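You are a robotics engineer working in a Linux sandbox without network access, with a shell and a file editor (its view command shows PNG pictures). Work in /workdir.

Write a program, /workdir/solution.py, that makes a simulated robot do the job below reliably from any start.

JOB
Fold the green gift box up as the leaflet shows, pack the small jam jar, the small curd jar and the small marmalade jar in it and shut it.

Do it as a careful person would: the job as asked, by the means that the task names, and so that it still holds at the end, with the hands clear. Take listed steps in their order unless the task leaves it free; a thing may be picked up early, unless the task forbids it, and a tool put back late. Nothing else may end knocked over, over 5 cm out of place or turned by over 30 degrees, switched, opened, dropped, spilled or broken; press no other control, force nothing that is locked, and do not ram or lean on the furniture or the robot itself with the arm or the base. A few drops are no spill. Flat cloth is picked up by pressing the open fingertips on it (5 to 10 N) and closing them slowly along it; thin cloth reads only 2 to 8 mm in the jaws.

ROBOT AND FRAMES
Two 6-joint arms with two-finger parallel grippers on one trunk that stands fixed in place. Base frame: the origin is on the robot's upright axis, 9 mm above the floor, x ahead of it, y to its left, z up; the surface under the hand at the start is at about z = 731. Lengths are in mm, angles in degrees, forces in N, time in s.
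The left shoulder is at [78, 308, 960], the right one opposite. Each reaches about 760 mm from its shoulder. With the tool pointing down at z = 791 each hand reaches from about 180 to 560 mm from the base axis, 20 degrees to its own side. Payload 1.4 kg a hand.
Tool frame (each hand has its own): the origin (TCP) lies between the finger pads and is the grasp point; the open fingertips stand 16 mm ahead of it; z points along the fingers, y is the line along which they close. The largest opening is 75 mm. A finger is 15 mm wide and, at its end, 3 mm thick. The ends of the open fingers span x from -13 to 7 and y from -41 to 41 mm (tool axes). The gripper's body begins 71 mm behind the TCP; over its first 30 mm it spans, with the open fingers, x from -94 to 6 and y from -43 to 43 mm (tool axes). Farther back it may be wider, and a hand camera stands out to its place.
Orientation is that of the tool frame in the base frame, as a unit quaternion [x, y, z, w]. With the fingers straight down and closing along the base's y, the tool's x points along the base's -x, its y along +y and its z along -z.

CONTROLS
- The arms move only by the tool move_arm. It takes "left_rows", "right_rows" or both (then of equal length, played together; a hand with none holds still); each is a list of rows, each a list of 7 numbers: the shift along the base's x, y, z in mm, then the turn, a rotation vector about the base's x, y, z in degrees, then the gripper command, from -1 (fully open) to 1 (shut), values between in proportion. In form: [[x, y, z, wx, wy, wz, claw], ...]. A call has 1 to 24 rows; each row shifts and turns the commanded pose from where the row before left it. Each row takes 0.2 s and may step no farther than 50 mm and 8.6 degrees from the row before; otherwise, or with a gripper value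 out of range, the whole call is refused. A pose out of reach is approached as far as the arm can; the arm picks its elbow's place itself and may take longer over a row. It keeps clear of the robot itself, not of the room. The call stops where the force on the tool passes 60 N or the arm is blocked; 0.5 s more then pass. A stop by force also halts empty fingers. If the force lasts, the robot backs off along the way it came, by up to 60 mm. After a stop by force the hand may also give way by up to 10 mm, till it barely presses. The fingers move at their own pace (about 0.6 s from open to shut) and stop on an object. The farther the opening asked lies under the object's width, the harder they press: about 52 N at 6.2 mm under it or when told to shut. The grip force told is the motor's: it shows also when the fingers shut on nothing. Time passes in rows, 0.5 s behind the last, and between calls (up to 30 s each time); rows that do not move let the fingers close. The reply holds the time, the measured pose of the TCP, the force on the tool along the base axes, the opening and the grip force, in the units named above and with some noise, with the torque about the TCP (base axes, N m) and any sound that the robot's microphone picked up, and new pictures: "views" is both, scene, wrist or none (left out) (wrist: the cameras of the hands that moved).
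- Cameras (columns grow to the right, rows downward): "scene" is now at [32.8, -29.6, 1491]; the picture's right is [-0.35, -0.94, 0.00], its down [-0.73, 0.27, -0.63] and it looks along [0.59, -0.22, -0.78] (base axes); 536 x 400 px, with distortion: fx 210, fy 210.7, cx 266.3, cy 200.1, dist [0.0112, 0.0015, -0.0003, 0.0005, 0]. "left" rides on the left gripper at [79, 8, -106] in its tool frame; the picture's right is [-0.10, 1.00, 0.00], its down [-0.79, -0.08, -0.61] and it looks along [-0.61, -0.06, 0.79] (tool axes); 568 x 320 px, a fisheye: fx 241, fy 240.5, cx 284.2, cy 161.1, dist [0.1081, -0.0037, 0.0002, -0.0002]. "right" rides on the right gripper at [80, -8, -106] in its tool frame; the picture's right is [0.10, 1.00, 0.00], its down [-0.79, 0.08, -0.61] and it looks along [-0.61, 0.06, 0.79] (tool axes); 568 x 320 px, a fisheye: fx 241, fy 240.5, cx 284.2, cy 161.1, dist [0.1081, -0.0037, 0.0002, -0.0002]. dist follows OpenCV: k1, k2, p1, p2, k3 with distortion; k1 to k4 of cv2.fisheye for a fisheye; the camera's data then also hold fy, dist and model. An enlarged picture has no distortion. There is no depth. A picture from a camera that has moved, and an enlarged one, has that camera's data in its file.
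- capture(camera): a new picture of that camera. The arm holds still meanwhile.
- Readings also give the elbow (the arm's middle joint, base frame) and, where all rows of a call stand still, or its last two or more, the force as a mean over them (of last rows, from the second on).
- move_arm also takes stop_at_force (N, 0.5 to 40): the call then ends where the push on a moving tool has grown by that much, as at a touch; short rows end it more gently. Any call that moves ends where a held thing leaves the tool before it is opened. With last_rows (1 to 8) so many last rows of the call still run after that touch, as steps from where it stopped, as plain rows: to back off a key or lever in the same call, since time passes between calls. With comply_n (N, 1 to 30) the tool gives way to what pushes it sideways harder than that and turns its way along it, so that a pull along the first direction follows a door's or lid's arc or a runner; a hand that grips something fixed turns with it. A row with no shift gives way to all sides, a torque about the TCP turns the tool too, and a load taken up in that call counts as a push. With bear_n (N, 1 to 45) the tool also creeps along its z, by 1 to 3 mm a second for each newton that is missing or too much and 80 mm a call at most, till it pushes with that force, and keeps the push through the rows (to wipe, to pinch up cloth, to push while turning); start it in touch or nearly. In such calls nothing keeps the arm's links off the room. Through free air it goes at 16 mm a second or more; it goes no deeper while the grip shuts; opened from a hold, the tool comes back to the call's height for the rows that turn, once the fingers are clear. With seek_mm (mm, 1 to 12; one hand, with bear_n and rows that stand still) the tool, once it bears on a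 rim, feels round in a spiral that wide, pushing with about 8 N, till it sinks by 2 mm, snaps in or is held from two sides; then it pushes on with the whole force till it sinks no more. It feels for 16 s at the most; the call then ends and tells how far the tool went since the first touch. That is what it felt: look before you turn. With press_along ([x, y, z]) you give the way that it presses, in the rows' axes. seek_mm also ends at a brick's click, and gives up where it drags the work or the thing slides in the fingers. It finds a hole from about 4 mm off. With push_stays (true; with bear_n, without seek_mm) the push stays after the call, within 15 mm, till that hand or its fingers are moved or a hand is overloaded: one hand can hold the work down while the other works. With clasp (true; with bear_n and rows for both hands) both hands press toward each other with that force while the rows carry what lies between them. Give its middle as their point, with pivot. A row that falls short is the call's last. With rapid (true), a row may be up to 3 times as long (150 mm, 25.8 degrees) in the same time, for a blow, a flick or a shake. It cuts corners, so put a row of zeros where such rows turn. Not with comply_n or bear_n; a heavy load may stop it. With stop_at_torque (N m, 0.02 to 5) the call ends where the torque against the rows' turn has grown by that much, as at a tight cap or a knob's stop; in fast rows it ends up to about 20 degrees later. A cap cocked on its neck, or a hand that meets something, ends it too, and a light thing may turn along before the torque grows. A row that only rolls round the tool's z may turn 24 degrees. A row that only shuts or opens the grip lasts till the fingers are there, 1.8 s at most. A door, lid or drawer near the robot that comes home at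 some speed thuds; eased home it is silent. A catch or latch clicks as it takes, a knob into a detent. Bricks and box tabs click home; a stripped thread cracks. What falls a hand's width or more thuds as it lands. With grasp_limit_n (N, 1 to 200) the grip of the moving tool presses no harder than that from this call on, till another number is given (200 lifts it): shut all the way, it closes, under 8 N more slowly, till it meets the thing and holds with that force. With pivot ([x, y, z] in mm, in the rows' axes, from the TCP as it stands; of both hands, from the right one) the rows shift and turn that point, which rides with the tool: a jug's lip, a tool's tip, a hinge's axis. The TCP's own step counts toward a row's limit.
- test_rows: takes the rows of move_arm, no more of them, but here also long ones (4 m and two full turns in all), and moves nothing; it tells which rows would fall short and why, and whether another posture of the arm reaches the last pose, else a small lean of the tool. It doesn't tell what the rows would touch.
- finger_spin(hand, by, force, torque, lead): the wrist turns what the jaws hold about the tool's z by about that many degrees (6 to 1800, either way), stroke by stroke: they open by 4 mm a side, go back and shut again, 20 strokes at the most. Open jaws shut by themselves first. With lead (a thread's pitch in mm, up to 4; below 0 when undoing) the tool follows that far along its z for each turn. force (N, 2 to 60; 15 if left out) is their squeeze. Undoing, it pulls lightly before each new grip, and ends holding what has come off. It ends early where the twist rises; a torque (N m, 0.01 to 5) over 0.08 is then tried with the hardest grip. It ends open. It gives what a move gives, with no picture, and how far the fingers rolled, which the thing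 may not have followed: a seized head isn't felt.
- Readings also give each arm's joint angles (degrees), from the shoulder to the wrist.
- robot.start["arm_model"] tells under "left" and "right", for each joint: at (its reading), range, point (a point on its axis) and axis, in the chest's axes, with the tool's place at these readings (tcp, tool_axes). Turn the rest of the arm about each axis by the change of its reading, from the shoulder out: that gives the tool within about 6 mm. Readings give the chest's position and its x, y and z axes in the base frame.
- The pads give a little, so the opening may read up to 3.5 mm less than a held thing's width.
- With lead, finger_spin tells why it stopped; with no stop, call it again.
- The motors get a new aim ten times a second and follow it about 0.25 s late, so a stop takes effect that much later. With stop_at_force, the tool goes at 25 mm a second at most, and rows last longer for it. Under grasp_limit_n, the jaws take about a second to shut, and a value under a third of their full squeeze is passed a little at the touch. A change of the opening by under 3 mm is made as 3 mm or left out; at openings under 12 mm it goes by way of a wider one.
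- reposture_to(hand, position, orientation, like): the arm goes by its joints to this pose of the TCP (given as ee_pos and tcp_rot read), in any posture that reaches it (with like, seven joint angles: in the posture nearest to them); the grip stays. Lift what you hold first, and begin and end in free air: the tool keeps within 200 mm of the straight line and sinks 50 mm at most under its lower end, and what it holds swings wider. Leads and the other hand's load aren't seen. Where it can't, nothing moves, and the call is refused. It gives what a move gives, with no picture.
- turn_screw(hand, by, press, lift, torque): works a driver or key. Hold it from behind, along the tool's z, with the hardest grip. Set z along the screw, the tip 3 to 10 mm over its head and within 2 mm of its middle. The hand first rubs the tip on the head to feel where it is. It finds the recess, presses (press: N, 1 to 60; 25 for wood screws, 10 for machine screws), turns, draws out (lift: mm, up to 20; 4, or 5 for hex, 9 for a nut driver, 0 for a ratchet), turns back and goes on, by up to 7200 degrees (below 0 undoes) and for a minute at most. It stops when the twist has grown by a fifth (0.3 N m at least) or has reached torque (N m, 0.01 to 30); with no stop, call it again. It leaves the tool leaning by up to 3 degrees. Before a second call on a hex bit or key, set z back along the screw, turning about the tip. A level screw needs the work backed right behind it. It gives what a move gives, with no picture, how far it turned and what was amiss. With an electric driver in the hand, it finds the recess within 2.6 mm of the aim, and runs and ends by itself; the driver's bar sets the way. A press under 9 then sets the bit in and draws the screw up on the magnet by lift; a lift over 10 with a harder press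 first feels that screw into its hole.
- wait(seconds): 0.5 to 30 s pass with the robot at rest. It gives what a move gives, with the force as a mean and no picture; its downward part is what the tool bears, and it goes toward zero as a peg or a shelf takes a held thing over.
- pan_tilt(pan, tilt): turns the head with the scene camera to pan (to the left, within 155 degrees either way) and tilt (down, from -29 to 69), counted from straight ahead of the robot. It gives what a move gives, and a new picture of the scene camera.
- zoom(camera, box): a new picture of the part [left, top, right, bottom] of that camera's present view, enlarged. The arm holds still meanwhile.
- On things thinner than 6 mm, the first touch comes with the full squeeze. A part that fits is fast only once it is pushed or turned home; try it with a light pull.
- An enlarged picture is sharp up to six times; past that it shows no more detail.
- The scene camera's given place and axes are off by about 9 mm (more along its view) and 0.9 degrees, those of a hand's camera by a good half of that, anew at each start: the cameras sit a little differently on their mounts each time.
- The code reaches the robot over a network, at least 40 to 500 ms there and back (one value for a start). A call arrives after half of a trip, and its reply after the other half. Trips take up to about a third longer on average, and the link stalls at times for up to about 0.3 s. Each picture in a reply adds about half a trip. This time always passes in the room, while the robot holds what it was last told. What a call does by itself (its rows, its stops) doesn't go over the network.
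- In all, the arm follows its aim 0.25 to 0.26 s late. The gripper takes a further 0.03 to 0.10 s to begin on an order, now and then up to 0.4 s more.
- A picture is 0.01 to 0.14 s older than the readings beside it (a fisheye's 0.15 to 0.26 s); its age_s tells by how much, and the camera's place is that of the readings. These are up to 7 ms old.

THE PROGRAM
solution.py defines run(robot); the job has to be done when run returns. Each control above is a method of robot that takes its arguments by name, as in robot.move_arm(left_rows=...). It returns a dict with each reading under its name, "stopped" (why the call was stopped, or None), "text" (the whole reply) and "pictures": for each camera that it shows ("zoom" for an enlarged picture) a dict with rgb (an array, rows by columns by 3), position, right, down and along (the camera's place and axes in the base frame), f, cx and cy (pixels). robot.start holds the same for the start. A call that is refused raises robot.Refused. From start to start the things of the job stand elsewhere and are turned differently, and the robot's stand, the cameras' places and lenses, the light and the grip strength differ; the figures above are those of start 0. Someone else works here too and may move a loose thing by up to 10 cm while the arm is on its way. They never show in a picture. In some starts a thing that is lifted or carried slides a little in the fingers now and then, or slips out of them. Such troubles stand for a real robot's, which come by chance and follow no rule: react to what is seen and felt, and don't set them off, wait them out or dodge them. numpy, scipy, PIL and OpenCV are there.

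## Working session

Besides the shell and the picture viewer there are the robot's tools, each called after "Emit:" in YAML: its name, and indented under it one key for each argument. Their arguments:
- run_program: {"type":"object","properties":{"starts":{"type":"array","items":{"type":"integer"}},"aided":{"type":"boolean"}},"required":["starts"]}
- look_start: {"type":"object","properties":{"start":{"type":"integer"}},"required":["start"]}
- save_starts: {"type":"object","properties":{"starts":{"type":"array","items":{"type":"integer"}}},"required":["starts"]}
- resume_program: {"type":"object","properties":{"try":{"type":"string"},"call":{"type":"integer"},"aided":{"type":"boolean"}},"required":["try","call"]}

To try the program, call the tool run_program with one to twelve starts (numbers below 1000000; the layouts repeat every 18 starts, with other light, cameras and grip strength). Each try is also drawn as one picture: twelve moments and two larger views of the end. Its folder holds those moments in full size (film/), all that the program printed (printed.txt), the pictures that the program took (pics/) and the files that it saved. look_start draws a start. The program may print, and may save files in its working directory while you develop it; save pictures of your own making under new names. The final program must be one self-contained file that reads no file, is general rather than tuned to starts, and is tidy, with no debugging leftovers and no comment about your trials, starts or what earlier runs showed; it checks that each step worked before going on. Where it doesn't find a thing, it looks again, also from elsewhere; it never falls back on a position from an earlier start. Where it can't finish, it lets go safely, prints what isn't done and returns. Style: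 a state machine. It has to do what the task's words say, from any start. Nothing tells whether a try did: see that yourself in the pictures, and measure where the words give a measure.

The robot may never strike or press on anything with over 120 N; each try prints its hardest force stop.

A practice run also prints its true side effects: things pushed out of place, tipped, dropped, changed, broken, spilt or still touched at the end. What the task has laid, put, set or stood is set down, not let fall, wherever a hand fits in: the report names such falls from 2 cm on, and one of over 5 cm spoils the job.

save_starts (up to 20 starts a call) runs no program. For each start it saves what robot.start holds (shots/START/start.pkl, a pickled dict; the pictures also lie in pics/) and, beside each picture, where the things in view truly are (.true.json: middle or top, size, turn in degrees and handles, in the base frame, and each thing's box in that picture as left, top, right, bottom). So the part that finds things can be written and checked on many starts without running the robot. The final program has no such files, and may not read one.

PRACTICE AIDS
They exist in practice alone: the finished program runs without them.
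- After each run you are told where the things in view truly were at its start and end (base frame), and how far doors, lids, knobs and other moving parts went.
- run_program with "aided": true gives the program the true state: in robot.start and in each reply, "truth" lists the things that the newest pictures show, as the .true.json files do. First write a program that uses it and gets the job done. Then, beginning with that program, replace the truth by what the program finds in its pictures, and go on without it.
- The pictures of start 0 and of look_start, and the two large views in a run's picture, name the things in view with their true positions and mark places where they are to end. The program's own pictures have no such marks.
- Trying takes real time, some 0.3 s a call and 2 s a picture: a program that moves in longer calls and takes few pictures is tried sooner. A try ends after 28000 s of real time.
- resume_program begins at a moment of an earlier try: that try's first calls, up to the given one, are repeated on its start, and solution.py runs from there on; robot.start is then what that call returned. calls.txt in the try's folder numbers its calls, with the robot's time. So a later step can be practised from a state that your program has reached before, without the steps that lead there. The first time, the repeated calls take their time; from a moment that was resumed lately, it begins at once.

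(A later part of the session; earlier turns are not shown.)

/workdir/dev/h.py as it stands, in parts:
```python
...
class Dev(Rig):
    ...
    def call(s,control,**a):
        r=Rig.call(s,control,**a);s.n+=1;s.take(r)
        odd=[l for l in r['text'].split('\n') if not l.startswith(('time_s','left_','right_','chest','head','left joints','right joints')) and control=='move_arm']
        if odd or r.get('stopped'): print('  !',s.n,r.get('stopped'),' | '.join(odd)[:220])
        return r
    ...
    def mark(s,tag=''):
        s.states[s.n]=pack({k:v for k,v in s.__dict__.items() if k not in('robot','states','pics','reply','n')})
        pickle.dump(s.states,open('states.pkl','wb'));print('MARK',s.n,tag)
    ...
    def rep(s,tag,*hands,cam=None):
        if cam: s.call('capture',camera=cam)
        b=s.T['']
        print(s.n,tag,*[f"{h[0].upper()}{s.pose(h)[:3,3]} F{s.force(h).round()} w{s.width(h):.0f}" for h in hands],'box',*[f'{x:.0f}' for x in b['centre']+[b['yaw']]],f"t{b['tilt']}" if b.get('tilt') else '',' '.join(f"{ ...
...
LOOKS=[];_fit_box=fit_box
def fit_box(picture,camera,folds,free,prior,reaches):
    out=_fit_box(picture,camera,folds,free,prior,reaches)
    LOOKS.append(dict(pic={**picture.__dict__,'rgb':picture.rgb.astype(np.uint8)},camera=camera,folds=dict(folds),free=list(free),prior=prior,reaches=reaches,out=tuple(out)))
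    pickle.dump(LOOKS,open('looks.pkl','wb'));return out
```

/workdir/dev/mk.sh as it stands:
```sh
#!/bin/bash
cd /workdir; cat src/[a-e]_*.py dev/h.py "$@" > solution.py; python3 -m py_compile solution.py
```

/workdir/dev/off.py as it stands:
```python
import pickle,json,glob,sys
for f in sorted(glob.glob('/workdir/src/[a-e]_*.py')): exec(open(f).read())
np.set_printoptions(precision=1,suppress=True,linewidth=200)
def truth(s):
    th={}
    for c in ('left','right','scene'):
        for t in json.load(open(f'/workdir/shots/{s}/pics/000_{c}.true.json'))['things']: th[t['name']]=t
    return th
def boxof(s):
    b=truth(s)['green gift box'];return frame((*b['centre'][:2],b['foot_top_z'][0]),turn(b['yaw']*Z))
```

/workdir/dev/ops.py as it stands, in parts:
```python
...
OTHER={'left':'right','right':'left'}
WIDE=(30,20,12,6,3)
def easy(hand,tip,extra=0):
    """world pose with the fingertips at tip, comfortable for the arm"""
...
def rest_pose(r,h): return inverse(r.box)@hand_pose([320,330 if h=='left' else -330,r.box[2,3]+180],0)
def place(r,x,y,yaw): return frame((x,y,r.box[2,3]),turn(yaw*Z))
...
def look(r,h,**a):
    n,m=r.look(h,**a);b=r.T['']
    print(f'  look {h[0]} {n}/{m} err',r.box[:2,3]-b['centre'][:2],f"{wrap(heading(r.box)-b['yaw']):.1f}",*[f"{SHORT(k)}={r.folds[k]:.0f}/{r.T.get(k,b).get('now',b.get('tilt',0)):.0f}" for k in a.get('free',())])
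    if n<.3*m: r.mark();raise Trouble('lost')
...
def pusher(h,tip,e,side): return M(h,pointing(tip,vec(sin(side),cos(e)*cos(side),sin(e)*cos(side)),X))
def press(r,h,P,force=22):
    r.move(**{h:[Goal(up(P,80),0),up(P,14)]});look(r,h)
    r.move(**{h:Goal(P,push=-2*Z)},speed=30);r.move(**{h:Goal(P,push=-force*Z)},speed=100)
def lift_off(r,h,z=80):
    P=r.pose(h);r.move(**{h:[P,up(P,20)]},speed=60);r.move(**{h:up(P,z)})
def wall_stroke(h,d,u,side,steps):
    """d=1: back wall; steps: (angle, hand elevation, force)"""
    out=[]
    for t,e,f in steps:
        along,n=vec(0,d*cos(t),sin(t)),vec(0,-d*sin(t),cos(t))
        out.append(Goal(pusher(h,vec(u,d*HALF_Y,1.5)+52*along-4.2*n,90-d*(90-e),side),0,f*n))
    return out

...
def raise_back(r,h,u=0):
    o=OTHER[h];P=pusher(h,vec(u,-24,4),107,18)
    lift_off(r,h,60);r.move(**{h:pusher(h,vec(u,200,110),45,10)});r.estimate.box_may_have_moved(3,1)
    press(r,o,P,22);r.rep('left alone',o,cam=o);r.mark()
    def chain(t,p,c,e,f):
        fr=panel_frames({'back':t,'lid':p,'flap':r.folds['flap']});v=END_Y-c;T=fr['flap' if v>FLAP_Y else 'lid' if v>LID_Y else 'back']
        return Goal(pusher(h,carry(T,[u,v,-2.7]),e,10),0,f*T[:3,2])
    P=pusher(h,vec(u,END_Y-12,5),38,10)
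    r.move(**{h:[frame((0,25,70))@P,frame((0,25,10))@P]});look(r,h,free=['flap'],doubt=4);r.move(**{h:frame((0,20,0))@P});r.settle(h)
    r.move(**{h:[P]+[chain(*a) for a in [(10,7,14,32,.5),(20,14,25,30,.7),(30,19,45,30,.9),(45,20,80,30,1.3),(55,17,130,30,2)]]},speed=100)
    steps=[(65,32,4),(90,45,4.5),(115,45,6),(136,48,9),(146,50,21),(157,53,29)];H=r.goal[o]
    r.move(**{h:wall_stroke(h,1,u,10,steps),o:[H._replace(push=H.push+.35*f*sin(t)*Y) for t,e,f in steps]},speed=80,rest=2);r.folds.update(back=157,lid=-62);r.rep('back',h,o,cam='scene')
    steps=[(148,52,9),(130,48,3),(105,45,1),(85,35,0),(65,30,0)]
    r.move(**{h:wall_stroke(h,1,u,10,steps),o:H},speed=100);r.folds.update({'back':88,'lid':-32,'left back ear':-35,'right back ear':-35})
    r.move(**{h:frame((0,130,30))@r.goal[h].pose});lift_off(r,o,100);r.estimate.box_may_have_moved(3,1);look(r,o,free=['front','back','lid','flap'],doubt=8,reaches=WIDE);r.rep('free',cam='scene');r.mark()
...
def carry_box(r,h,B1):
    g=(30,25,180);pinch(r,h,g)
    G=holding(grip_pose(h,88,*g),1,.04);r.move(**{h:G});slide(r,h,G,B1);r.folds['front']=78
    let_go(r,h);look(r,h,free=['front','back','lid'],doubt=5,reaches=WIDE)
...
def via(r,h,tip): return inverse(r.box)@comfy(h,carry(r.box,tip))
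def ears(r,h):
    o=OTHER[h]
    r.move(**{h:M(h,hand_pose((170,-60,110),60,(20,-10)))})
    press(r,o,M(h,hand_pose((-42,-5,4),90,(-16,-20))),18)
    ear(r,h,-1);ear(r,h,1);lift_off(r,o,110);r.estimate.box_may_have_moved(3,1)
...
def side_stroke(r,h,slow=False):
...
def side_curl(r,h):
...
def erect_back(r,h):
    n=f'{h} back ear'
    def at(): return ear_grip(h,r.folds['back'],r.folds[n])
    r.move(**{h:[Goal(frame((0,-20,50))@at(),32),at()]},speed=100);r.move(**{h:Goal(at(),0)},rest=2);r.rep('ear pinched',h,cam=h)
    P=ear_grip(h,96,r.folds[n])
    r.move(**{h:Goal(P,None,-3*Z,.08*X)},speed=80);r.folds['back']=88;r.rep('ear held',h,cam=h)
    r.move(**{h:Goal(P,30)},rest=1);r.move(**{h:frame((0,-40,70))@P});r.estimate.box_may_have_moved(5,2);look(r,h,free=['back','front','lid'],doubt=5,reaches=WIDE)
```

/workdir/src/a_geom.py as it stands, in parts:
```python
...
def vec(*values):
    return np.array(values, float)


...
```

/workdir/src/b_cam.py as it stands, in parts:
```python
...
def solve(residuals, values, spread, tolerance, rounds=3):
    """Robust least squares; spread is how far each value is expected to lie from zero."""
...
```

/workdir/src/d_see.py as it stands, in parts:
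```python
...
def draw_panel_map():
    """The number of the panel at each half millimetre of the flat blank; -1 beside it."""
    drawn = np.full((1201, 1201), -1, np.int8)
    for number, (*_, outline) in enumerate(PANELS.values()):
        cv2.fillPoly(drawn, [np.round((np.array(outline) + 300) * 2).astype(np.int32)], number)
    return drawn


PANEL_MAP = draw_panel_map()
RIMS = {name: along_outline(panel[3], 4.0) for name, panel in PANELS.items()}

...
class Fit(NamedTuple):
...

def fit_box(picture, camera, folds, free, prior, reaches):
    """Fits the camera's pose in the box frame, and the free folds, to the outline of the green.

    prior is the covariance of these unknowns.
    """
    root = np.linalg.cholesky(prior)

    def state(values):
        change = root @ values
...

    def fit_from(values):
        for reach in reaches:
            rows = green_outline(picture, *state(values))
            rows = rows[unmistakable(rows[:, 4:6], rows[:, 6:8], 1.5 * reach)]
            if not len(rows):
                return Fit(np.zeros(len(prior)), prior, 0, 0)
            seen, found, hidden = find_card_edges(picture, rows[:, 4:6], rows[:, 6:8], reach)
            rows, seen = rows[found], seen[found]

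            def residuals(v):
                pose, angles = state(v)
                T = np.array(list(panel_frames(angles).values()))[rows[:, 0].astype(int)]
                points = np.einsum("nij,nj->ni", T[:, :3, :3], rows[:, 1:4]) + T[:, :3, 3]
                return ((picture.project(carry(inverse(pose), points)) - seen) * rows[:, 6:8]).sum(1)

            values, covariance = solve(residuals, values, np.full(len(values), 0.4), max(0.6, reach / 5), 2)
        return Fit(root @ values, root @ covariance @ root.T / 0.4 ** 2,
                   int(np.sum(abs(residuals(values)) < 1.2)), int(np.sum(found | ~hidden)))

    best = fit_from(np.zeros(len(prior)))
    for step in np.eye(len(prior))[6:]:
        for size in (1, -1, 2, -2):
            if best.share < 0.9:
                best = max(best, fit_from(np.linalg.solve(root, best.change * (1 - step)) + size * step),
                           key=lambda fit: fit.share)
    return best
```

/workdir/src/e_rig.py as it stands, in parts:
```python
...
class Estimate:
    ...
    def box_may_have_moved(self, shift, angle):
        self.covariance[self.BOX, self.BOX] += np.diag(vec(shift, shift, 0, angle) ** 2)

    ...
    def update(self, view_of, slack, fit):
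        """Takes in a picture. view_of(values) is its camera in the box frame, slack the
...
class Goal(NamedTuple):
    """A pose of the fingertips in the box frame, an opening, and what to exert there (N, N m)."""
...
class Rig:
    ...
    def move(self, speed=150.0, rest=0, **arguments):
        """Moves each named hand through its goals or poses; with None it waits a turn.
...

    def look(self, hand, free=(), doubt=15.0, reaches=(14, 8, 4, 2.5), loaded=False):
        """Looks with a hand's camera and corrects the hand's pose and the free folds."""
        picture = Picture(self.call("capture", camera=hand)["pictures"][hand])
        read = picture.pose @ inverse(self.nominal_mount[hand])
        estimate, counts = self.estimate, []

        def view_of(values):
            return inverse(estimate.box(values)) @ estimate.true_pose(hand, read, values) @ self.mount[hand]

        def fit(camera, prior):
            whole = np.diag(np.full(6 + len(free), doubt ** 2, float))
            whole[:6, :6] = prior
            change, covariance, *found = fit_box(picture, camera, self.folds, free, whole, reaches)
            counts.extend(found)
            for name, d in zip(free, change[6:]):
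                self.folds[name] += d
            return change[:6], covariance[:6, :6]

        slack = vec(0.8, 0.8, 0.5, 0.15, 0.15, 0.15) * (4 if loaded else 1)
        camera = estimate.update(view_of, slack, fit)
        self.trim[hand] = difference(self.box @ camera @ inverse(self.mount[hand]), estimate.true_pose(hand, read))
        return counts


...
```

```bash
cd /workdir && cat dev/chk.py dev/dry.py dev/lv.py dev/pv.py; cut -c1-260 runs/064_start10/printed.txt | grep -v "hardest press" | head -40; ls runs/064_start10 runs/064_start10/pics
```

```text
# offline clearance checks
exec(open('/workdir/dev/off.py').read())
def hand_parts(w,side=1):
    parts={}
    for nm,s in (('f+',1),('f-',-1)):
        p=[]
        for h in np.arange(0,87,3.):
            t=np.interp(h,[0,27,60,87],[2.7,7.4,21,22]);x0=max(-94,-6.2-0.92*h)
            for x in np.linspace(x0,6.3,max(2,int((6.3-x0)/5)+1)):
                tt=t if x>-12 else np.interp(x,[x0,-12],[max(2.7,t*.6),t])
                p+=[(x,s*w/2,-h),(x,s*(w/2+tt),-h)]
        parts[nm]=np.array(p)
    def box(a,b,st=7):
        g=np.stack(np.meshgrid(*[np.linspace(i,j,int(abs(j-i)/st)+2) for i,j in zip(a,b)]),-1).reshape(-1,3)
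        return g[(np.isclose(g,a)|np.isclose(g,b)).any(1)]
    parts['body']=box((-94,-44,-112),(7,44,-84))
    parts['wrist']=np.r_[box((-74,-30,-270),(-14,30,-110),9),box((-138,-28,-205),(-78,28,-130),9)]
    parts['cam']=np.r_[box((68,-8*side-15,-152),(106,-8*side+15,-113)),box((-14,-12,-138),(68,12,-124))]
    return parts
DM={}
for n,p in PANELS.items():
    m=np.ones((1400,1400),np.uint8);cv2.fillPoly(m,[np.round((np.array(p[3],float)+350)*2).astype(np.int32)],0)
    DM[n]=cv2.distanceTransform(m,cv2.DIST_L2,5)/2
def panel_dist(pts,folds):
    out={}
    for n,T in panel_frames(folds).items():
        q=carry(inverse(T),pts);i=np.clip(np.round((q[:,:2]+350)*2).astype(int),0,1399)
        out[n]=np.hypot(DM[n][i[:,1],i[:,0]],np.maximum(0,abs(q[:,2]-1.5)-1.5))
    return out
SH=lambda n:''.join(w[0] for w in n.split()) if ' ' in n else n
def check(tag,hand,P,w,folds={},other=None,boxes=((400,0,740,-90),),near=8):
    parts=hand_parts(w,1 if hand=='right' else -1);msg=[]
    for nm,p in parts.items():
        q=carry(P,p)
        if nm[0]!='f' and q[:,2].min()<near+4: msg.append(f'{nm}:table {q[:,2].min():.0f}')
        for n,d in panel_dist(q,folds).items():
            if d.min()<near: msg.append(f'{nm}:{SH(n)} {d.min():.0f}'+(f'@{-p[d.argmin(),2]:.0f}' if nm[0]=='f' else ''))
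    if other is not None:
        from scipy.spatial import cKDTree
        o=carry(other[0],np.concatenate(list(hand_parts(other[1],-1 if hand=='right' else 1).values())))
        msg.append(f'other {cKDTree(o).query(carry(P,np.concatenate(list(parts.values()))))[0].min():.0f}')
    ms=[]
    for b in boxes:
        W=frame(b[:3],turn(b[3]*Z))@P;ms.append(f'{joint_margin(hand,W):.0f}/{body_gap(W):.0f}')
    print(f'{tag:10s}',P[:3,3],'m',' '.join(ms),'|',', '.join(msg))
def body_gap(W):
    c=carry(W,[-20,0,-103]);h=(c[2]-850)/100;return c[0]-247+36.5*h+13*max(h,-1.4)**2
def mirror(P): return np.diag([-1.,1,1,1])@P@np.diag([1.,-1,1,1])
def padpose(tip,toe,lean,op,out):
    P=hand_pose(tip,toe,lean);s=np.sign(P[:3,1]@out)
    return P@frame((0,-s*op/2,0))
def places(tag,items,xs=(360,400,440,480),ys=(-100,-50,0,50,100),yaws=range(-210,31,15),z=740):
    """items: list of (hand,pose). prints per yaw the best (x,y) and its score"""
    out=[]
    for yaw in yaws:
        best=(-999,)
        for x in xs:
            for y in ys:
                B=frame((x,y,z),turn(yaw*Z));sc=min(min(joint_margin(h,B@P),body_gap(B@P)-15) for h,P in items)
                if sc>best[0]: best=(sc,x,y)
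        if best[0]>0: out.append(f'{yaw}:{best[0]:.0f}@{best[1]},{best[2]}')
    print(tag,' '.join(out))
def M(hand,P): return P if hand=='right' else mirror(P)
def pointing(tip,axis,camera):
    """hand at tip whose wrist lies along axis from it, camera side toward camera"""
    z=-unit(axis);x=unit(camera-z*(camera@z));return frame(tip,np.column_stack([x,np.cross(z,x),z]))
def scan(tag,hand,tip,w,folds,boxes,touch=(),toes=range(0,271,30),us=range(-20,71,10),vs=range(-40,21,10),n=4,other=None):
    parts=hand_parts(w,1 if hand=='right' else -1);p=np.concatenate(list(parts.values()))[::3];p=p[p[:,2]<-20];out=[]
    for toe in toes:
        for a in us:
            for b in vs:
                P=hand_pose(tip,toe,(a,b));Ws=[frame(B[:3],turn(B[3]*Z))@P for B in boxes]
                jm=min(joint_margin(hand,W) for W in Ws);gap=min(body_gap(W) for W in Ws)
                if jm<10 or gap<25: continue
                q=carry(P,p);d={k:v.min() for k,v in panel_dist(q,folds).items() if k not in touch};d['table']=q[:,2].min();k=min(d,key=d.get)
                out.append((min(d[k],jm,gap-15),toe,a,b,k,d[k],jm,gap))
    for o in sorted(out,reverse=True)[:n]: print(tag,f'toe {o[1]} lean {o[2]},{o[3]} {o[4]} {o[5]:.0f} jm {o[6]:.0f} gap {o[7]:.0f}')
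# dry run of solution.py on a kinematic mock: margins and clearances of every goal
import sys,os
exec(open('/workdir/dev/chk.py').read())
G={'__name__':'sol'};exec(compile(open('/workdir/solution.py').read(),'solution.py','exec'),G)
os.chdir('/tmp')
pic0=pickle.load(open('/workdir/shots/10/start.pkl','rb'))['pictures']
V='-v' in sys.argv
class Mock:
    Refused=RuntimeError;start={}
    def reply(s,**k):
        r=s.r;d={'stopped':None,'text':'','time_s':0}
        for h in HANDS:
            g=r.goal[h]
            if g is not None and h in s.moved: s.at[h]=link_frames(h,r.joints(h,g.pose))[-1]
            T=s.at[h]@inverse(TIP)
            d.update({h+'_ee_pos':list(T[:3,3]),h+'_tcp_rot':list(Rotation.from_matrix(T[:3,:3]).as_quat()),h+'_grip_width':max(r.opening[h],2),h+'_force':[0,0,0],h+'_moment':[0,0,0],h+'_gripper_force':0})
        s.moved=();return {**d,**k}
    def move_arm(s,**a):
        s.moved=[h for h in HANDS if h+'_rows' in a]
        least=1e9
        for i in range(len(a[s.moved[0]+'_rows'])):
            for h in s.moved: s.cmd[h]=nudged(s.cmd[h]@inverse(TIP),np.array(a[h+'_rows'][i][:6]))@TIP
            cl=[carry(s.cmd[h],np.concatenate(list(hand_parts(s.r.opening[h],1 if h=='right' else -1).values()))) for h in HANDS]
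            least=min(least,cKDTree(cl[0]).query(cl[1])[0].min())
        if least<45: print('  ~~ aims',s.r.n+1,round(least),*[(inverse(s.r.box)@s.cmd[h])[:3,3] for h in HANDS])
        for h in s.moved:
            rows=np.array(a[h+'_rows']);assert len(rows)<=24 and np.linalg.norm(rows[:,:3],axis=1).max()<=50 and np.linalg.norm(rows[:,3:6],axis=1).max()<=8.6
        return s.reply()
    def wait(s,**a): return s.reply()
    def capture(s,camera):
        r=s.r
        if camera=='scene': return s.reply()
        C=s.at[camera]@r.nominal_mount[camera];d=dict(pic0[camera],position=C[:3,3],right=C[:3,0],down=C[:3,1],along=C[:3,2])
        p=G['Picture'](d);cam=r.pose(camera)@r.mount[camera]
        if not hasattr(s,'rays'): s.rays=p.rays(np.mgrid[:p.height:2,:p.width:2][::-1].reshape(2,-1).T+.5)
        m=panels_met(panel_frames(r.folds),cam[:3,3],s.rays@cam[:3,:3].T)[1].reshape(p.height//2,-1).astype(np.float32)
        m=cv2.resize(m,None,fx=2,fy=2)[...,None];d['rgb']=m*vec(50,100,70)+(1-m)*210
        return s.reply(pictures={camera:d})
mock=Mock();Dev=G['Dev'];init=Dev.__init__;move=G['Rig'].move
def ini(s,robot,state=None):
    init(s,robot,state);mock.r=s;mock.moved=HANDS;mock.at=dict(s.aim);mock.cmd=dict(s.aim);s.reply=mock.reply();s.fresh={}
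from scipy.spatial import cKDTree
def mv(s,**a):
    paths={h:a[h] if isinstance(a[h],list) else [a[h]] for h in HANDS if h in a}
    now={h:(s.pose(h),s.opening[h]) for h in HANDS};worst={}
    def low(k,v): worst[k]=min(worst.get(k,1e9),v)
    for i in range(max(map(len,paths.values()))):
        nxt=dict(now)
        for h,p in paths.items():
            if i<len(p) and p[i] is not None:
                g=p[i] if isinstance(p[i],tuple) else (p[i],None);nxt[h]=(g[0],now[h][1] if g[1] is None else g[1])
                if len(g)>2:
                    q=joints_for(h,s.box@g[0]);lv,ax=tip_levers(h,q)@s.box[:3,:3];A=link_frames(h,q+(lv@g[2]+ax@g[3])/STIFFNESS)[-1]
                    low((h[0],'aimjm',8),joint_margin(h,A));low((h[0],'aimgap',30),body_gap(A))
        for t in (.25,.5,.75,1):
            cl={}
            for h in HANDS:
                P=between(now[h][0],nxt[h][0],t);parts=hand_parts(now[h][1]+t*(nxt[h][1]-now[h][1]),1 if h=='right' else -1);cl[h]=carry(P,np.concatenate(list(parts.values())))
                if h not in paths: continue
                low((h[0],'jm',12),joint_margin(h,s.box@P));low((h[0],'gap',25),body_gap(s.box@P))
                for nm,p in parts.items():
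                    q=carry(P,p)
                    if nm[0]!='f': low((h[0],nm+':table',12),q[:,2].min())
                    else: q=q[p[:,2]<-24]
                    for n,d in panel_dist(q,s.folds).items(): low((h[0],nm+':'+SH(n),6),d.min())
            low(('','hands',45),cKDTree(cl['left']).query(cl['right'])[0].min())
        now=nxt
    bad=[f'{h}.{k} {v:.0f}' for (h,k,lim),v in worst.items() if v<lim and not (k.startswith('f') and k.endswith(':front') and v>1.5)]
    if bad: print('  ~~',sys._getframe(2).f_code.co_name if sys._getframe(2).f_code.co_name not in('go','settle') else sys._getframe(3).f_code.co_name,s.n,*[now[h][0][:3,3].round() for h in paths],', '.join(bad))
    return move(s,**a)
Dev.__init__=ini;G['Rig'].move=mv;G['DRY']=True
if not V: G['print']=lambda *a,**k: print(*a) if a and isinstance(a[0],str) and a[0]=='MARK' else None
G['run'](mock);print('calls to',mock.r.n)
# usage: lv.py run i j ... : overlays of looks (red: before, yellow: after)
exec(open('/workdir/dev/off.py').read())
def getpic(L):
    p=Picture.__new__(Picture);p.__dict__.update(L['pic']);p.rgb=p.rgb.astype(np.float32);return p
def after(L,change=None):
    c=L['out'][0] if change is None else change
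    return nudged(L['camera'],c),{**L['folds'],**{n:L['folds'][n]+d for n,d in zip(L['free'],c[6:])}}
def draw(p,*states,S=2):
    im=cv2.resize(np.clip(p.rgb,0,255).astype(np.uint8),None,fx=S,fy=S,interpolation=cv2.INTER_CUBIC)
    for (cam,folds),col in zip(states,((255,0,0),(255,255,0))):
        for x,y in green_outline(p,cam,folds)[:,4:6]: cv2.circle(im,(int((x+.5)*S),int((y+.5)*S)),1,col,-1)
    return im
if __name__=='__main__':
    Ls=pickle.load(open(glob.glob(f'/workdir/runs/{sys.argv[1]}*/looks.pkl')[0],'rb'))
    ims=[draw(getpic(Ls[int(i)]),(Ls[int(i)]['camera'],Ls[int(i)]['folds']),after(Ls[int(i)])) for i in sys.argv[2:]]
    im=np.concatenate(ims,0)
    cv2.imwrite('/workdir/view/lv.png',im[...,::-1])
# usage: pv.py RUN cols scale name... (substring of pics or film/ files)
import sys,glob,cv2,numpy as np
run=glob.glob(f'/workdir/runs/{sys.argv[1]}*')[0];cols=int(sys.argv[2]);S=float(sys.argv[3]);ims=[]
for a in sys.argv[4:]:
    a,*crop=a.split(':')
    for f in sorted(glob.glob(f'{run}/{a}*.png' if '/' in a else f'{run}/pics/*{a}*.png')):
        im=cv2.imread(f)
        if crop: l,t,r,b=map(int,crop[0].split(','));im=im[t:b,l:r]
        im=cv2.resize(im,None,fx=S,fy=S,interpolation=cv2.INTER_CUBIC if S>1 else cv2.INTER_AREA);cv2.putText(im,f.split('/')[-1][:-4],(3,14),0,.5,(0,255,255),1);ims.append(im)
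h=max(i.shape[0] for i in ims);w=max(i.shape[1] for i in ims);out=np.zeros((h*-(-len(ims)//cols),w*cols,3),np.uint8)
for k,i in enumerate(ims): out[k//cols*h:k//cols*h+i.shape[0],k%cols*w:k%cols*w+i.shape[1]]=i
cv2.imwrite('/workdir/view/m.png',out)
  look r 155/161 err [ 1.1 -1.7] 0.6
  look l 117/144 err [ 0.2 -1.4] 0.4 front=19/19
143 front L[-30.4  -6.5  17.6] F[  1.   8. -22.] w0 box 394 11 750 -170  front=161 lfe=-76 rfe=-76
  look l 169/193 err [ 0.4 -1.2] 0.3 front=85/86 lfe=-37/-38 rfe=-35/-38
MARK 145 
  look l 141/150 err [-0.5 -1.2] 0.4
153 left alone L[  1.6 -34.8   1.4] F[  0.   2. -25.] w0 box 390 19 750 -170  front=78 rfe=-35 flap=21 lfe=-33
MARK 153 
  look r 187/257 err [ 1.8 -7.7] 0.5 flap=25/21
162 back R[-0.9 23.2 68.2] F[ -4. -29. -46.] w0 L[ -5.  -44.4   2. ] F[  0.   6. -26.] w0 box 394 34 750 -171  lid=64 front=78 back=78 flap=-26 rfe=-33 lfe=-32
  look l 117/255 err [ -2.8 -10.4] 2.1 front=74/78 back=87/39 lid=-40/35 flap=26/-2
168 free box 394 35 750 -171  front=78 lid=35 flap=-2 rfe=-33 back=39 lfe=-32
MARK 168 
  look r 105/266 err [-4.3 -9. ] 2.0 front=73/78
174 pinched R[ 32.1 -69.6  41.2] F[-0.  0. -3.] w3 box 395 50 750 -169  front=93 rfe=-33 back=37 lfe=-32 lid=33
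  look r 178/284 err [  3.3 -11.1] 0.1 front=87/86 back=82/36 lid=-41/33
MARK 179 
  look l 164/379 err [ 2.1 -5.2] 0.4
  look r 123/233 err [ 0.6 -2.4] 0.4 front=87/86 rfe=-34/-33
190 in R[ 63.3 -48.   19.6] F[-4. -3. -5.] w0 box 404 16 750 -95  rfe=156 front=79 lfe=-36 back=36
  look r 78/329 err [ 7.3 -2.3] 5.4 front=70/79 rfe=90/86
MARK 192 
Traceback (most recent call last):
  File "solution.py", line 1016, in run
    ears(r,'right');ears(r,'left');r.mark();erect_back(r,'left');r.mark()
    ~~~~^^^^^^^^^^^
  File "solution.py", line 963, in ears
    ear(r,h,-1);ear(r,h,1);lift_off(r,o,110);r.estimate.box_may_have_moved(3,1)
    ~~~^^^^^^^^
  File "solution.py", line 951, in ear
    look(r,h,free=[wall,name],doubt=7);r.mark()
    ~~~~^^^^^^^^^^^^^^^^^^^^^^^^^^^^^^
  File "solution.py", line 841, in look
    if n<.3*m: r.mark();raise Trouble('lost')
                        ^^^^^^^^^^^^^^^^^^^^^
<run_path>.Trouble: lost
runs/064_start10:
calls.txt
film
film.png
looks.pkl
pics
printed.txt
solution.py
states.pkl

runs/064_start10/pics:
161_right.json
161_right.png
163_right.json
163_right.png
168_left.json
168_left.png
176_left.json
176_left.png
178_left.json
178_left.png
184_left.json
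184_left.png
187_left.json
187_left.png
189_right.json
189_right.png
197_scene.json
197_scene.png
202_left.json
202_left.png
203_scene.json
203_scene.png
206_right.json
206_right.png
209_right.json
209_right.png
215_right.json
215_right.png
218_left.json
218_left.png
223_right.json
223_right.png
227_right.json
227_right.png
230_right.json
230_right.png
```

View /workdir/runs/064_start10/film.png

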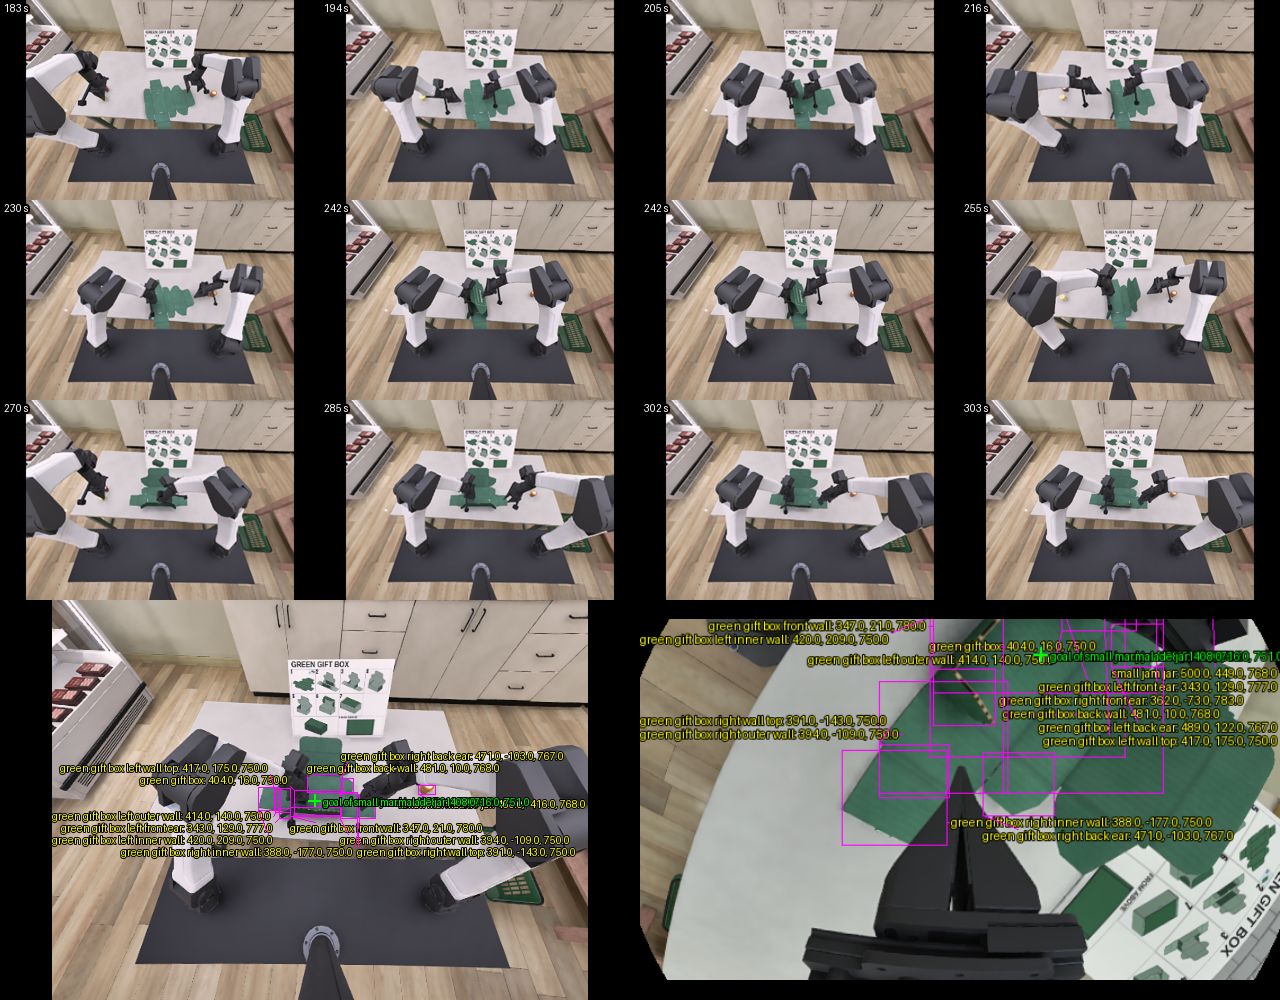

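```bash
cd /workdir && cut -c1-260 runs/056_start10/printed.txt | grep -v "hardest press" | head -40; grep -n "def raise_back" -A22 runs/056_start10/solution.py | cut -c1-330; sed -n '/^def run/,$p' runs/056_start10/solution.py
```

```text
  look r 159/162 err [ 0.7 -1.4] 0.7
  look l 119/141 err [ 0.8 -1.4] 0.5 front=19/19
143 front L[-29.4 -10.2  31.7] F[  0.  10. -15.] w0 box 393 11 750 -170  front=145 lfe=-22 rfe=-22
  look l 189/236 err [ 0.8 -1.3] 0.5 front=76/77
MARK 145 
  look l 130/136 err [ 0.5 -0.4] 0.1
153 left alone L[  4.  -35.7  -0.3] F[  0.   1. -26.] w0 box 393 12 750 -170  front=76 rfe=-9 flap=21 lfe=-9
MARK 153 
  look r 157/209 err [ 0.3 -1.6] 0.1 flap=22/21
161 b10 R[  2.7 241.5  66.3] F[1. 1. 2.] w0 box 393 12 750 -170  front=76 flap=24 lid=7 rfe=-9 back=10 lfe=-9
163 b20 R[  1.4 215.6 103.9] F[ 0. -2.  0.] w0 box 393 12 750 -170  flap=31 front=76 lid=14 rfe=-9 back=17 lfe=-9
165 b30 R[  0.2 178.5 120.2] F[ 2. -1.  1.] w0 box 393 12 750 -170  flap=27 front=76 lid=14 rfe=-9 back=32 lfe=-9
167 b45 R[  0.6 128.2 140.8] F[-1. -4. -5.] w0 box 393 12 750 -170  flap=22 front=76 lid=15 back=53 rfe=-9 lfe=-9
169 b55 R[ 1.6 94.5 83.2] F[ 2. -0. -1.] w0 box 393 12 750 -170  lid=8 front=76 back=60 flap=22 rfe=-9 lfe=-9
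171 b65 R[ 0.9 70.  60.1] F[ 1. -2. -1.] w0 L[  3.4 -34.1   0.5] F[  0.   3. -26.] w0 box 393 12 750 -170  front=76 lid=3 back=73 rfe=-9 flap=22 lfe=-9
173 b90 R[ 1.3 46.  63.9] F[ 1. -1. -1.] w0 L[  2.5 -32.7   1.1] F[  0.   3. -26.] w0 box 393 12 750 -170  front=76 lid=-2 back=95 rfe=-9 flap=19 lfe=-9
175 b115 R[ 1.6 30.5 60.4] F[-0. -7. -5.] w0 L[  2.4 -32.1   1.2] F[  0.   4. -26.] w0 box 393 12 750 -170  front=76 back=109 lid=-17 rfe=-9 flap=7 lfe=-9
177 b136 R[ 1.7  8.1 45.6] F[ 1. -5. -7.] w0 L[  2.3 -31.6   1.6] F[  0.   5. -26.] w0 box 393 12 750 -170  front=76 back=134 lid=-50 rfe=-9 flap=6 lfe=-9
179 b143 R[ 2.2  3.  38.4] F[  1.  -8. -14.] w0 L[  2.8 -30.2   1.9] F[  0.   6. -26.] w0 box 393 12 750 -170  front=76 back=142 lid=-58 rfe=-9 rbe=-16 flap=6 lbe=-16 lfe=-9
  ! 180 None the left forearm leant on something, up to 8 N
  ! 181 None the left forearm leant on something, up to 7 N
  ! 182 None the left forearm leant on something, up to 7 N
  look l 157/197 err [ 0.4 -2.3] 0.3 front=76/76 back=72/73 lid=-28/-30 flap=18/20
185 free box 393 13 750 -170  lid=-30 flap=20 front=76 back=73 rfe=-9 lfe=-9 rbe=-3 lbe=-3
MARK 185 
917:def raise_back(r,h,u=0):
918-    o=OTHER[h];P=pusher(h,vec(u,-22,4),103,18)
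919-    lift_off(r,h,60);r.move(**{h:pusher(h,vec(u,200,110),45,10)});r.estimate.box_may_have_moved(3,1)
920-    press(r,o,P,24);r.rep('left alone',o,cam=o);r.mark()
921-    def chain(t,p,c,e,f):
922-        fr=panel_frames({'back':t,'lid':p,'flap':r.folds['flap']});v=END_Y-c;T=fr['flap' if v>FLAP_Y else 'lid' if v>LID_Y else 'back']
923-        return Goal(pusher(h,carry(T,[u,v,-2.7]),e,10),0,f*T[:3,2])
924-    P=pusher(h,vec(u,END_Y-12,5),38,10)
925-    r.move(**{h:[frame((0,25,70))@P,frame((0,25,10))@P]});look(r,h,free=['flap'],doubt=4);r.move(**{h:frame((0,20,0))@P});r.settle(h);r.move(**{h:P},speed=80)
926-    for a in [(10,7,14,32,.5),(20,14,25,30,.7),(30,19,45,30,.9),(45,20,80,30,1.3),(55,17,130,30,2)]:
927-        r.move(**{h:chain(*a)},speed=80);r.folds.update(back=a[0],lid=a[1]);r.rep(f'b{a[0]}',h,cam='scene')
928-    for t,e,f in [(65,32,4),(90,45,4.5),(115,45,6),(136,45,10),(143,45,19)]:
929-        r.move(**{h:wall_stroke(h,1,u,10,[(t,e,f)]),o:r.goal[o]._replace(push=-24*Z+(.5*f*sin(t))*Y)},speed=80);r.folds.update(back=t,lid=min(8,103-t));r.rep(f'b{t}',h,o,cam='scene')
930-    r.move(**{h:wall_stroke(h,1,u,10,[(130,50,4),(105,45,2),(80,35,0),(65,30,0)]),o:r.goal[o]._replace(push=-24*Z)});r.folds.update(back=80,lid=0)
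931-    r.move(**{h:frame((0,70,40))@r.goal[h].pose});lift_off(r,o,100);look(r,o,free=['front','back','lid','flap'],doubt=8,reaches=WIDE);r.rep('free',cam='scene');r.mark()
932-def run(robot):
933-    r=Dev(robot,('048_start10',130))
934-    raise_front(r,'right');raise_back(r,'right')
def run(robot):
    r=Dev(robot,('048_start10',130))
    raise_front(r,'right');raise_back(r,'right')
```

```bash
cd /workdir && python3 - <<'E'
import re
s=open('dev/h.py').read()
s=s.replace("'left joints','right joints')) and control=='move_arm']","'left joints','right joints')) and control=='move_arm' and 'so far' not in l]")
s=s.replace("def fit_box(picture,camera,folds,free,prior,reaches):\n    out=_fit_box(picture,camera,folds,free,prior,reaches)","def fit_box(picture,camera,folds,free,prior):\n    out=_fit_box(picture,camera,folds,free,prior)").replace("prior=prior,reaches=reaches,","prior=prior,")
open('dev/h.py','w').write(s)
s=open('src/d_see.py').read()
s=s.replace("def fit_box(picture, camera, folds, free, prior, reaches):","def fit_box(picture, camera, folds, free, prior):")
s=s.replace("def fit_from(values):","def fit_from(values, reaches):")
s=s[:s.index("    best = fit_from(np.zeros(len(prior)))")]+'''    best = max((fit_from(np.zeros(len(prior)), reaches) for reaches in (NARROW, WIDE)), key=lambda fit: fit.share)
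    for step in np.eye(len(prior))[6:]:
        for size in (1, -1, 2.5, -2.5):
            if best.share < 0.88:
                start = np.linalg.solve(root, best.change * (1 - step)) + size * step
                best = max(best, fit_from(start, NARROW), key=lambda fit: fit.share)
    for step in np.eye(len(prior))[:2]:
        for size in (2, -2):
            if best.share < 0.8:
                best = max(best, fit_from(np.linalg.solve(root, best.change) + size * step, WIDE), key=lambda fit: fit.share)
    return best
'''
s=s.replace("PANEL_MAP = draw_panel_map()","PANEL_MAP = draw_panel_map()\nNARROW, WIDE = (14, 8, 4, 2.5), (30, 20, 12, 6, 2.5)  # pixels within which an edge is sought, round by round")
open('src/d_see.py','w').write(s)
s=open('src/e_rig.py').read()
s=s.replace("doubt=15.0, reaches=(14, 8, 4, 2.5), loaded","doubt=15.0, loaded").replace("free, whole, reaches)","free, whole)")
open('src/e_rig.py','w').write(s)
s=open('dev/ops.py').read()
s=s.replace("WIDE=(30,20,12,6,3)\n","").replace(",reaches=WIDE","").replace("if n<.3*m:","if n<.5*m:")
s=s.replace("r.move(**{h:Goal(P,push=-force*Z)},speed=100)\n","r.move(**{h:Goal(P,push=-force*Z)},speed=100);r.estimate.box_may_have_moved(4,1)\n")
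a=s.index("    r.move(**{h:[P]+[chain(*a)");b=s.index("    r.move(**{h:wall_stroke(h,1,u,10,steps),o:[H")
s=s[:a]+'''    r.move(**{h:[P]+[chain(*a) for a in [(10,7,14,32,.5),(20,14,22,30,.7),(33,22,30,30,.9),(48,33,32,30,1.1),(66,45,32,35,1.4)]]},speed=100);r.rep('chain',h,cam='scene')
    r.folds.update(back=30,lid=22)
    r.move(**{h:[chain(*a) for a in [(48,33,32,30,.5),(33,22,30,30,0),(20,14,25,30,0)]]+[pusher(h,vec(u,170,25),33,10)]},speed=100);look(r,h,free=['back','lid','flap'],doubt=6);r.mark()
    steps=[(25,30,0),(45,30,2),(65,32,4),(90,45,4.5),(115,45,6),(136,48,9),(146,50,21),(157,53,29)];H=r.goal[o]
    for a in steps[:3]: r.move(**{h:wall_stroke(h,1,u,10,[a])},speed=80);r.folds.update(back=max(a[0],30));r.rep(f'b{a}',h,cam='scene')
    steps=steps[3:]
'''+s[b:]
s=s.replace("def raise_back(r,h,u=0):\n    o=OTHER[h];","def hold_for_back(r,h,u=0):\n    o=OTHER[h];").replace("r.rep('left alone',o,cam=o);r.mark()\n","r.rep('left alone',o,cam=o);r.mark()\ndef raise_back(r,h,u=0):\n    o=OTHER[h]\n")
open('dev/ops.py','w').write(s)
E
cat > dev/e42.py <<'E'
def run(robot):
    r=Dev(robot,('064_start10',153));r.estimate.box_may_have_moved(4,1)
    raise_back(r,'right')
    r.move(left=rest_pose(r,'left'),right=[via(r,'right',(0,240,230)),via(r,'right',(30,20,240))])
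    carry_box(r,'right',place(r,420,0,-90));r.mark()
    ears(r,'right');ears(r,'left');r.mark();erect_back(r,'left');r.mark()
    side_stroke(r,'left');side_curl(r,'left')
E
dev/mk.sh dev/ops.py dev/e42.py && python3 dev/dry.py
```

```text
  ~~ raise_back 158 [  0. 170.  25.] r.f+:flap 0, r.f-:flap 0
MARK 160 
  ~~ raise_back 160 [  0. 100.  20.] r.f+:lid 5, r.body:lid 0, r.body:flap 1, r.body:lw 5
  ~~ raise_back 162 [ 0. 91. 35.] r.f+:lid 0, r.f-:lid 0, r.body:lid 0, r.body:flap 0, r.body:lw 4, r.wrist:flap 2
  ~~ raise_back 164 [ 0. 77. 47.] r.f+:lid 0, r.f-:lid 0, r.body:lid 0, r.body:flap 2
  ~~ raise_back 166 [  0. -24.   4.] [ 0.  5. 26.] l.f+:front 0, r.f+:lid 0, r.f-:lid 0, r.body:lid 0, r.body:flap 0, r.body:lw 4, r.wrist:lid 0, r.wrist:flap 0, r.wrist:lw 2, r.cam:lid 0, r.cam:rw 0, .hands 26
  ~~ raise_back 168 [  0. -24.   4.] [ 0. 77. 47.] l.f+:front 0, l.body:lid 0, l.body:flap 0, l.wrist:flap 3, .hands 27
  ~~ lift_off 170 [ -0. -24.  24.] l.f+:front 0
MARK 174 
  ~~ pinch 178 [ 30. -56.  39.] r.f+:front 0, r.f-:front 0
  ~~ carry_box 180 [ 30. -53.  39.] r.f+:front 0, r.f-:front 0
  ~~ slide 181 [32. 35. 39.] r.f+:front 0, r.f+:back 0, r.f+:lid 0, r.f-:back 0, r.f-:lid 0, r.body:lid 1, r.cam:lid 0, r.cam:flap 0, r.cam:rw 0
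  ~~ let_go 182 [ 30. -53.  39.] r.f+:front 0
MARK 185 
  ~~ ear 193 [ 56. -49.  17.] r.f+:front 0, r.f+:rfe 0, r.f-:front 0, r.f-:rfe 0
  ~~ ear 195 [135. -48.  95.] r.f-:front 0, r.f-:rfe 0
MARK 197 
  ~~ ear 200 [56. 49. 17.] r.f+:back 0, r.f+:lid 3, r.f+:rbe 0, r.f+:rw 1, r.f-:back 0, r.f-:rbe 0, r.body:rw 0, .hands 37
  ~~ ear 202 [135.   8.  95.] r.f+:back 0, r.f+:lid 6, r.f+:rbe 0, r.f+:rw 4, r.f-:back 3, r.f-:rbe 2, r.body:rw 0, .hands 39
MARK 204 
  ~~ press 209 [42. -5.  4.] r.f-:rfe 4
  ~~ press 210 [42. -5.  4.] r.f-:rfe 4
  ~~ ear 214 [-56. -49.  17.] l.f+:front 0, l.f+:lfe 0, l.f-:lfe 1
  ~~ ear 216 [-135.  -48.   95.] l.f+:front 0, l.f+:lfe 0
MARK 218 
  ~~ ear 220 [-117.  118.   17.] l.f-:lw 5, l.body:lw 1
  ~~ ear 221 [-56.  49.  17.] l.f+:lbe 0, l.f-:back 4, l.f-:lbe 2, l.f-:lw 4, .hands 37
  ~~ ear 223 [-135.    8.   95.] .hands 39
MARK 225 
  ~~ lift_off 225 [42. -5. 24.] r.f-:rfe 5
MARK 227 
  ~~ erect_back 230 [-88.  16.  33.] l.f+:lfe 5, l.f-:lfe 5
  ~~ erect_back 232 [-88.  16.  33.] l.f+:lfe 5, l.f-:lfe 5
MARK 235 
  ~~ pinch 239 [ 45. -69.  36.] r.f+:front 0, r.f-:front 0
  ~~ side_stroke 241 [ 45. -57.  69.] r.f+:front 0
  ~~ side_stroke 244 [ 45. -52.  40.] r.f+:front 0, r.f-:front 0
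MARK 246 
  ~~ side_stroke 250 [-113.  -10.  110.] l.f+:li 2, l.f-:li 2
  ~~ side_stroke 252 [-61. -10.  99.] l.f+:li 0, l.f-:li 0
  ~~ side_stroke 254 [-48. -10.  70.] l.f+:li 0, l.f-:li 0
  ~~ side_stroke 256 [-55. -10.  42.] l.f+:li 0, l.f-:li 0, .hands 39
MARK 260 
  ~~ side_curl 262 [-112.   -6.   63.] l.f-:li 0
  ~~ side_curl 264 [-77.  -6.  68.] l.f+:lo 1, l.f+:lt 0, l.f+:li 0, l.f-:li 0
  ~~ side_curl 266 [-70.  -6.  54.] l.f+:li 0, l.body:li 4
  ~~ side_curl 268 [-73.  -6.  40.] l.f+:li 0, l.body:li 1
  ~~ side_curl 270 [-79.  -6.  26.] l.f+:lfe 5, l.f+:li 0, l.body:li 0
  ~~ side_curl 272 [-86.  -6.  22.] l.f+:lfe 5, l.f+:li 0, l.body:li 0
  ~~ side_curl 274 [-90.  -6.  22.] l.f+:lfe 0, l.f+:li 0, l.f-:lfe 0, l.body:li 0
  ~~ side_curl 276 [-90.  -6.  22.] l.f+:lfe 3, l.f+:li 0, l.f-:lfe 0, l.body:li 0
  ~~ side_curl 278 [-90.  -6.  90.] l.f+:li 0, l.body:li 4
MARK 280 
MARK 281 
calls to 281
```

Emit:
resume_program:
  try: "064_start10"
  call: 153
  aided: true

```text
start 10: the program crashed; ended at 301 s after 38 calls; force stops 0; side effects: none; picture: runs/065_start10/film.png
truly, at the start (base frame, mm): green gift box middle [378.0, 13.0, 750.0], turned -66.0 degrees; small jam jar middle [547.0, 221.0, 768.0], turned -179.0 degrees; green gift box inside top [381.0, 14.0, 751.0], turned -66.0 degrees; small curd jar middle [448.0, 307.0, 768.0], turned 30.0 degrees; small marmalade jar middle [609.0, -188.0, 768.0], turned 60.0 degrees; green gift box right front ear middle [350.0, -124.0, 750.0], turned to -0.0 degrees (shut 90.0, open 0.0); green gift box front wall middle [302.0, -22.0, 750.0], turned to 0.0 degrees (shut 90.0, open 0.0); green gift box right outer wall middle [429.0, -101.0, 750.0], turned to -0.0 degrees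 (shut 90.0, open 0.0); green gift box right wall top middle [444.0, -133.0, 750.0], turned to -0.0 degrees (shut 90.0, open 0.0); green gift box right inner wall middle [458.0, -164.0, 750.0], turned to -0.0 degrees (shut 90.0, open 0.0); green gift box right back ear middle [498.0, -56.0, 750.0], turned to 0.0 degrees (shut 90.0, open 0.0); green gift box left front ear middle [257.0, 81.0, 750.0], turned to -0.0 degrees (shut 90.0, open 0.0); green gift box back wall middle [454.0, 47.0, 750.0], turned to -0.0 degrees (shut 90.0, open 0.0); green gift box left outer wall middle [326.0, 126.0, 750.0], turned to -0.0 degrees (shut 90.0, open 0.0); green gift box left wall top middle [312.0, 158.0, 750.0], turned to -0.0 degrees (shut 90.0, open 0.0); green gift box left back ear middle [406.0, 149.0, 750.0], turned to 0.0 degrees (shut 90.0, open 0.0)
truly, at the end (base frame, mm): green gift box middle [410.0, 13.0, 750.0], turned -90.0 degrees; small jam jar middle [500.0, 449.0, 768.0], turned -150.0 degrees; green gift box inside top [414.0, 13.0, 751.0], turned -90.0 degrees; small curd jar middle [418.0, 444.0, 768.0], turned 31.0 degrees; small marmalade jar middle [460.0, -416.0, 768.0], turned -8.0 degrees; green gift box front wall middle [356.0, 13.0, 781.0], turned to 86.2 degrees (shut 90.0, open 0.0); green gift box back wall middle [486.0, 13.0, 770.0], turned to 39.6 degrees (shut 90.0, open 0.0); green gift box left front ear middle [345.0, 123.0, 779.0], turned to -31.3 degrees (shut 90.0, open 0.0); green gift box left outer wall middle [410.0, 138.0, 750.0], turned to 0.0 degrees (shut 90.0, open 0.0); green gift box left back ear middle [485.0, 126.0, 769.0], turned to 0.1 degrees (shut 90.0, open 0.0); green gift box right front ear middle [344.0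, -95.0, 779.0], turned to -33.8 degrees (shut 90.0, open 0.0); green gift box left wall top middle [410.0, 173.0, 750.0], turned to 0.0 degrees (shut 90.0, open 0.0); green gift box right inner wall middle [409.0, -181.0, 751.0], turned to -0.0 degrees (shut 90.0, open 0.0); green gift box right wall top middle [410.0, -147.0, 750.0], turned to 0.0 degrees (shut 90.0, open 0.0); green gift box lid middle [549.0, 13.0, 821.0], turned to -0.8 degrees (shut 90.0, open 0.0); green gift box right outer wall middle [410.0, -112.0, 750.0], turned to 0.7 degrees (shut 90.0, open 0.0)
truly, parts that move: green gift box right front ear turns from 90 (shut) to 0 (open) degrees: -0 at the start, -75.9 to 0.2 on the way, -33.8 at the end; green gift box front wall turns from 90 (shut) to 0 (open) degrees: 0 at the start, 0 to 160.7 on the way, 86.2 at the end; green gift box right outer wall turns from 90 (shut) to 0 (open) degrees: -0 at the start, -0 to 0.8 on the way, 0.7 at the end; green gift box right wall top turns from 90 (shut) to 0 (open) degrees: -0 at the start, -0 to -0 on the way, 0 at the end; green gift box right inner wall turns from 90 (shut) to 0 (open) degrees: -0 at the start, -0 to -0 on the way, -0 at the end; green gift box right back ear turns from 90 (shut) to 0 (open) degrees: 0 at the start, 0 to 0.1 on the way, 0.1 at the end; green gift box left front ear turns from 90 (shut) to 0 (open) degrees: -0 at the start, -75.9 to 0.1 on the way, -31.3 at the end; green gift box back wall turns from 90 (shut) to 0 (open) degrees: -0 at the start, -0 to 88.3 on the way, 39.6 at the end
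  look r 153/201 err [ 1.4 -3.1] 0.4 flap=23/21
161 chain R[  1.2  28.2 175.6] F[ 0. -1. -2.] w0 box 390 19 750 -170  flap=18 front=78 lid=11 back=88 rfe=-35 lfe=-33
  look r 20/23 err [ 1.2 -4.5] 0.5 back=31/39 lid=17/2 flap=17/19
MARK 163 
165 b(25, 30, 0) R[ 3.7 97.7 22.7] F[2. 2. 0.] w0 box 390 19 750 -170  front=78 back=42 lid=2 rfe=-35 flap=19
167 b(45, 30, 2) R[ 4.6 84.4 43.3] F[2. 2. 1.] w0 box 390 19 750 -170  front=78 back=52 lid=2 rfe=-35 flap=19
169 b(65, 32, 4) R[ 5.1 68.  54.1] F[2. 1. 1.] w0 box 390 19 750 -170  front=78 back=70 lid=2 rfe=-35 flap=19
171 back R[11.2 38.1 -0.9] F[  1. -14. -25.] w0 L[  1.  -35.2   2.2] F[  0.   6. -24.] w0 box 387 28 750 -171  back=85 front=78 rfe=-34 flap=17
  look l 163/268 err [-2.4 -2.8] 0.5 front=78/78 back=64/45 lid=-28/-0 flap=25/17
177 free box 387 30 750 -172  flap=17 front=78 back=45 rfe=-34 lfe=-31
MARK 177 
  look r 147/255 err [-4.4 -2.2] 0.4 front=77/78
183 pinched R[ 30.6 -66.5  43.2] F[-1. -0. -3.] w3 box 385 46 750 -172  front=93 rfe=-34 back=43 lfe=-31
  look r 168/267 err [ 4.  -9.1] -0.3 front=87/86 back=58/40 lid=-28/-1
MARK 188 
  look l 171/357 err [ 2.2 -4.8] -0.0
MARK 191 
Traceback (most recent call last):
  File "solution.py", line 1026, in run
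    ears(r,'right');ears(r,'left');r.mark();erect_back(r,'left');r.mark()
    ~~~~^^^^^^^^^^^
  File "solution.py", line 972, in ears
    press(r,o,M(h,hand_pose((-42,-5,4),90,(-16,-20))),18)
    ~~~~~^^^^^^^^^^^^^^^^^^^^^^^^^^^^^^^^^^^^^^^^^^^^^^^^
  File "solution.py", line 904, in press
    r.move(**{h:[Goal(up(P,80),0),up(P,14)]});look(r,h)
                                              ~~~~^^^^^
  File "solution.py", line 845, in look
    if n<.5*m: r.mark();raise Trouble('lost')
                        ^^^^^^^^^^^^^^^^^^^^^
<run_path>.Trouble: lost
```

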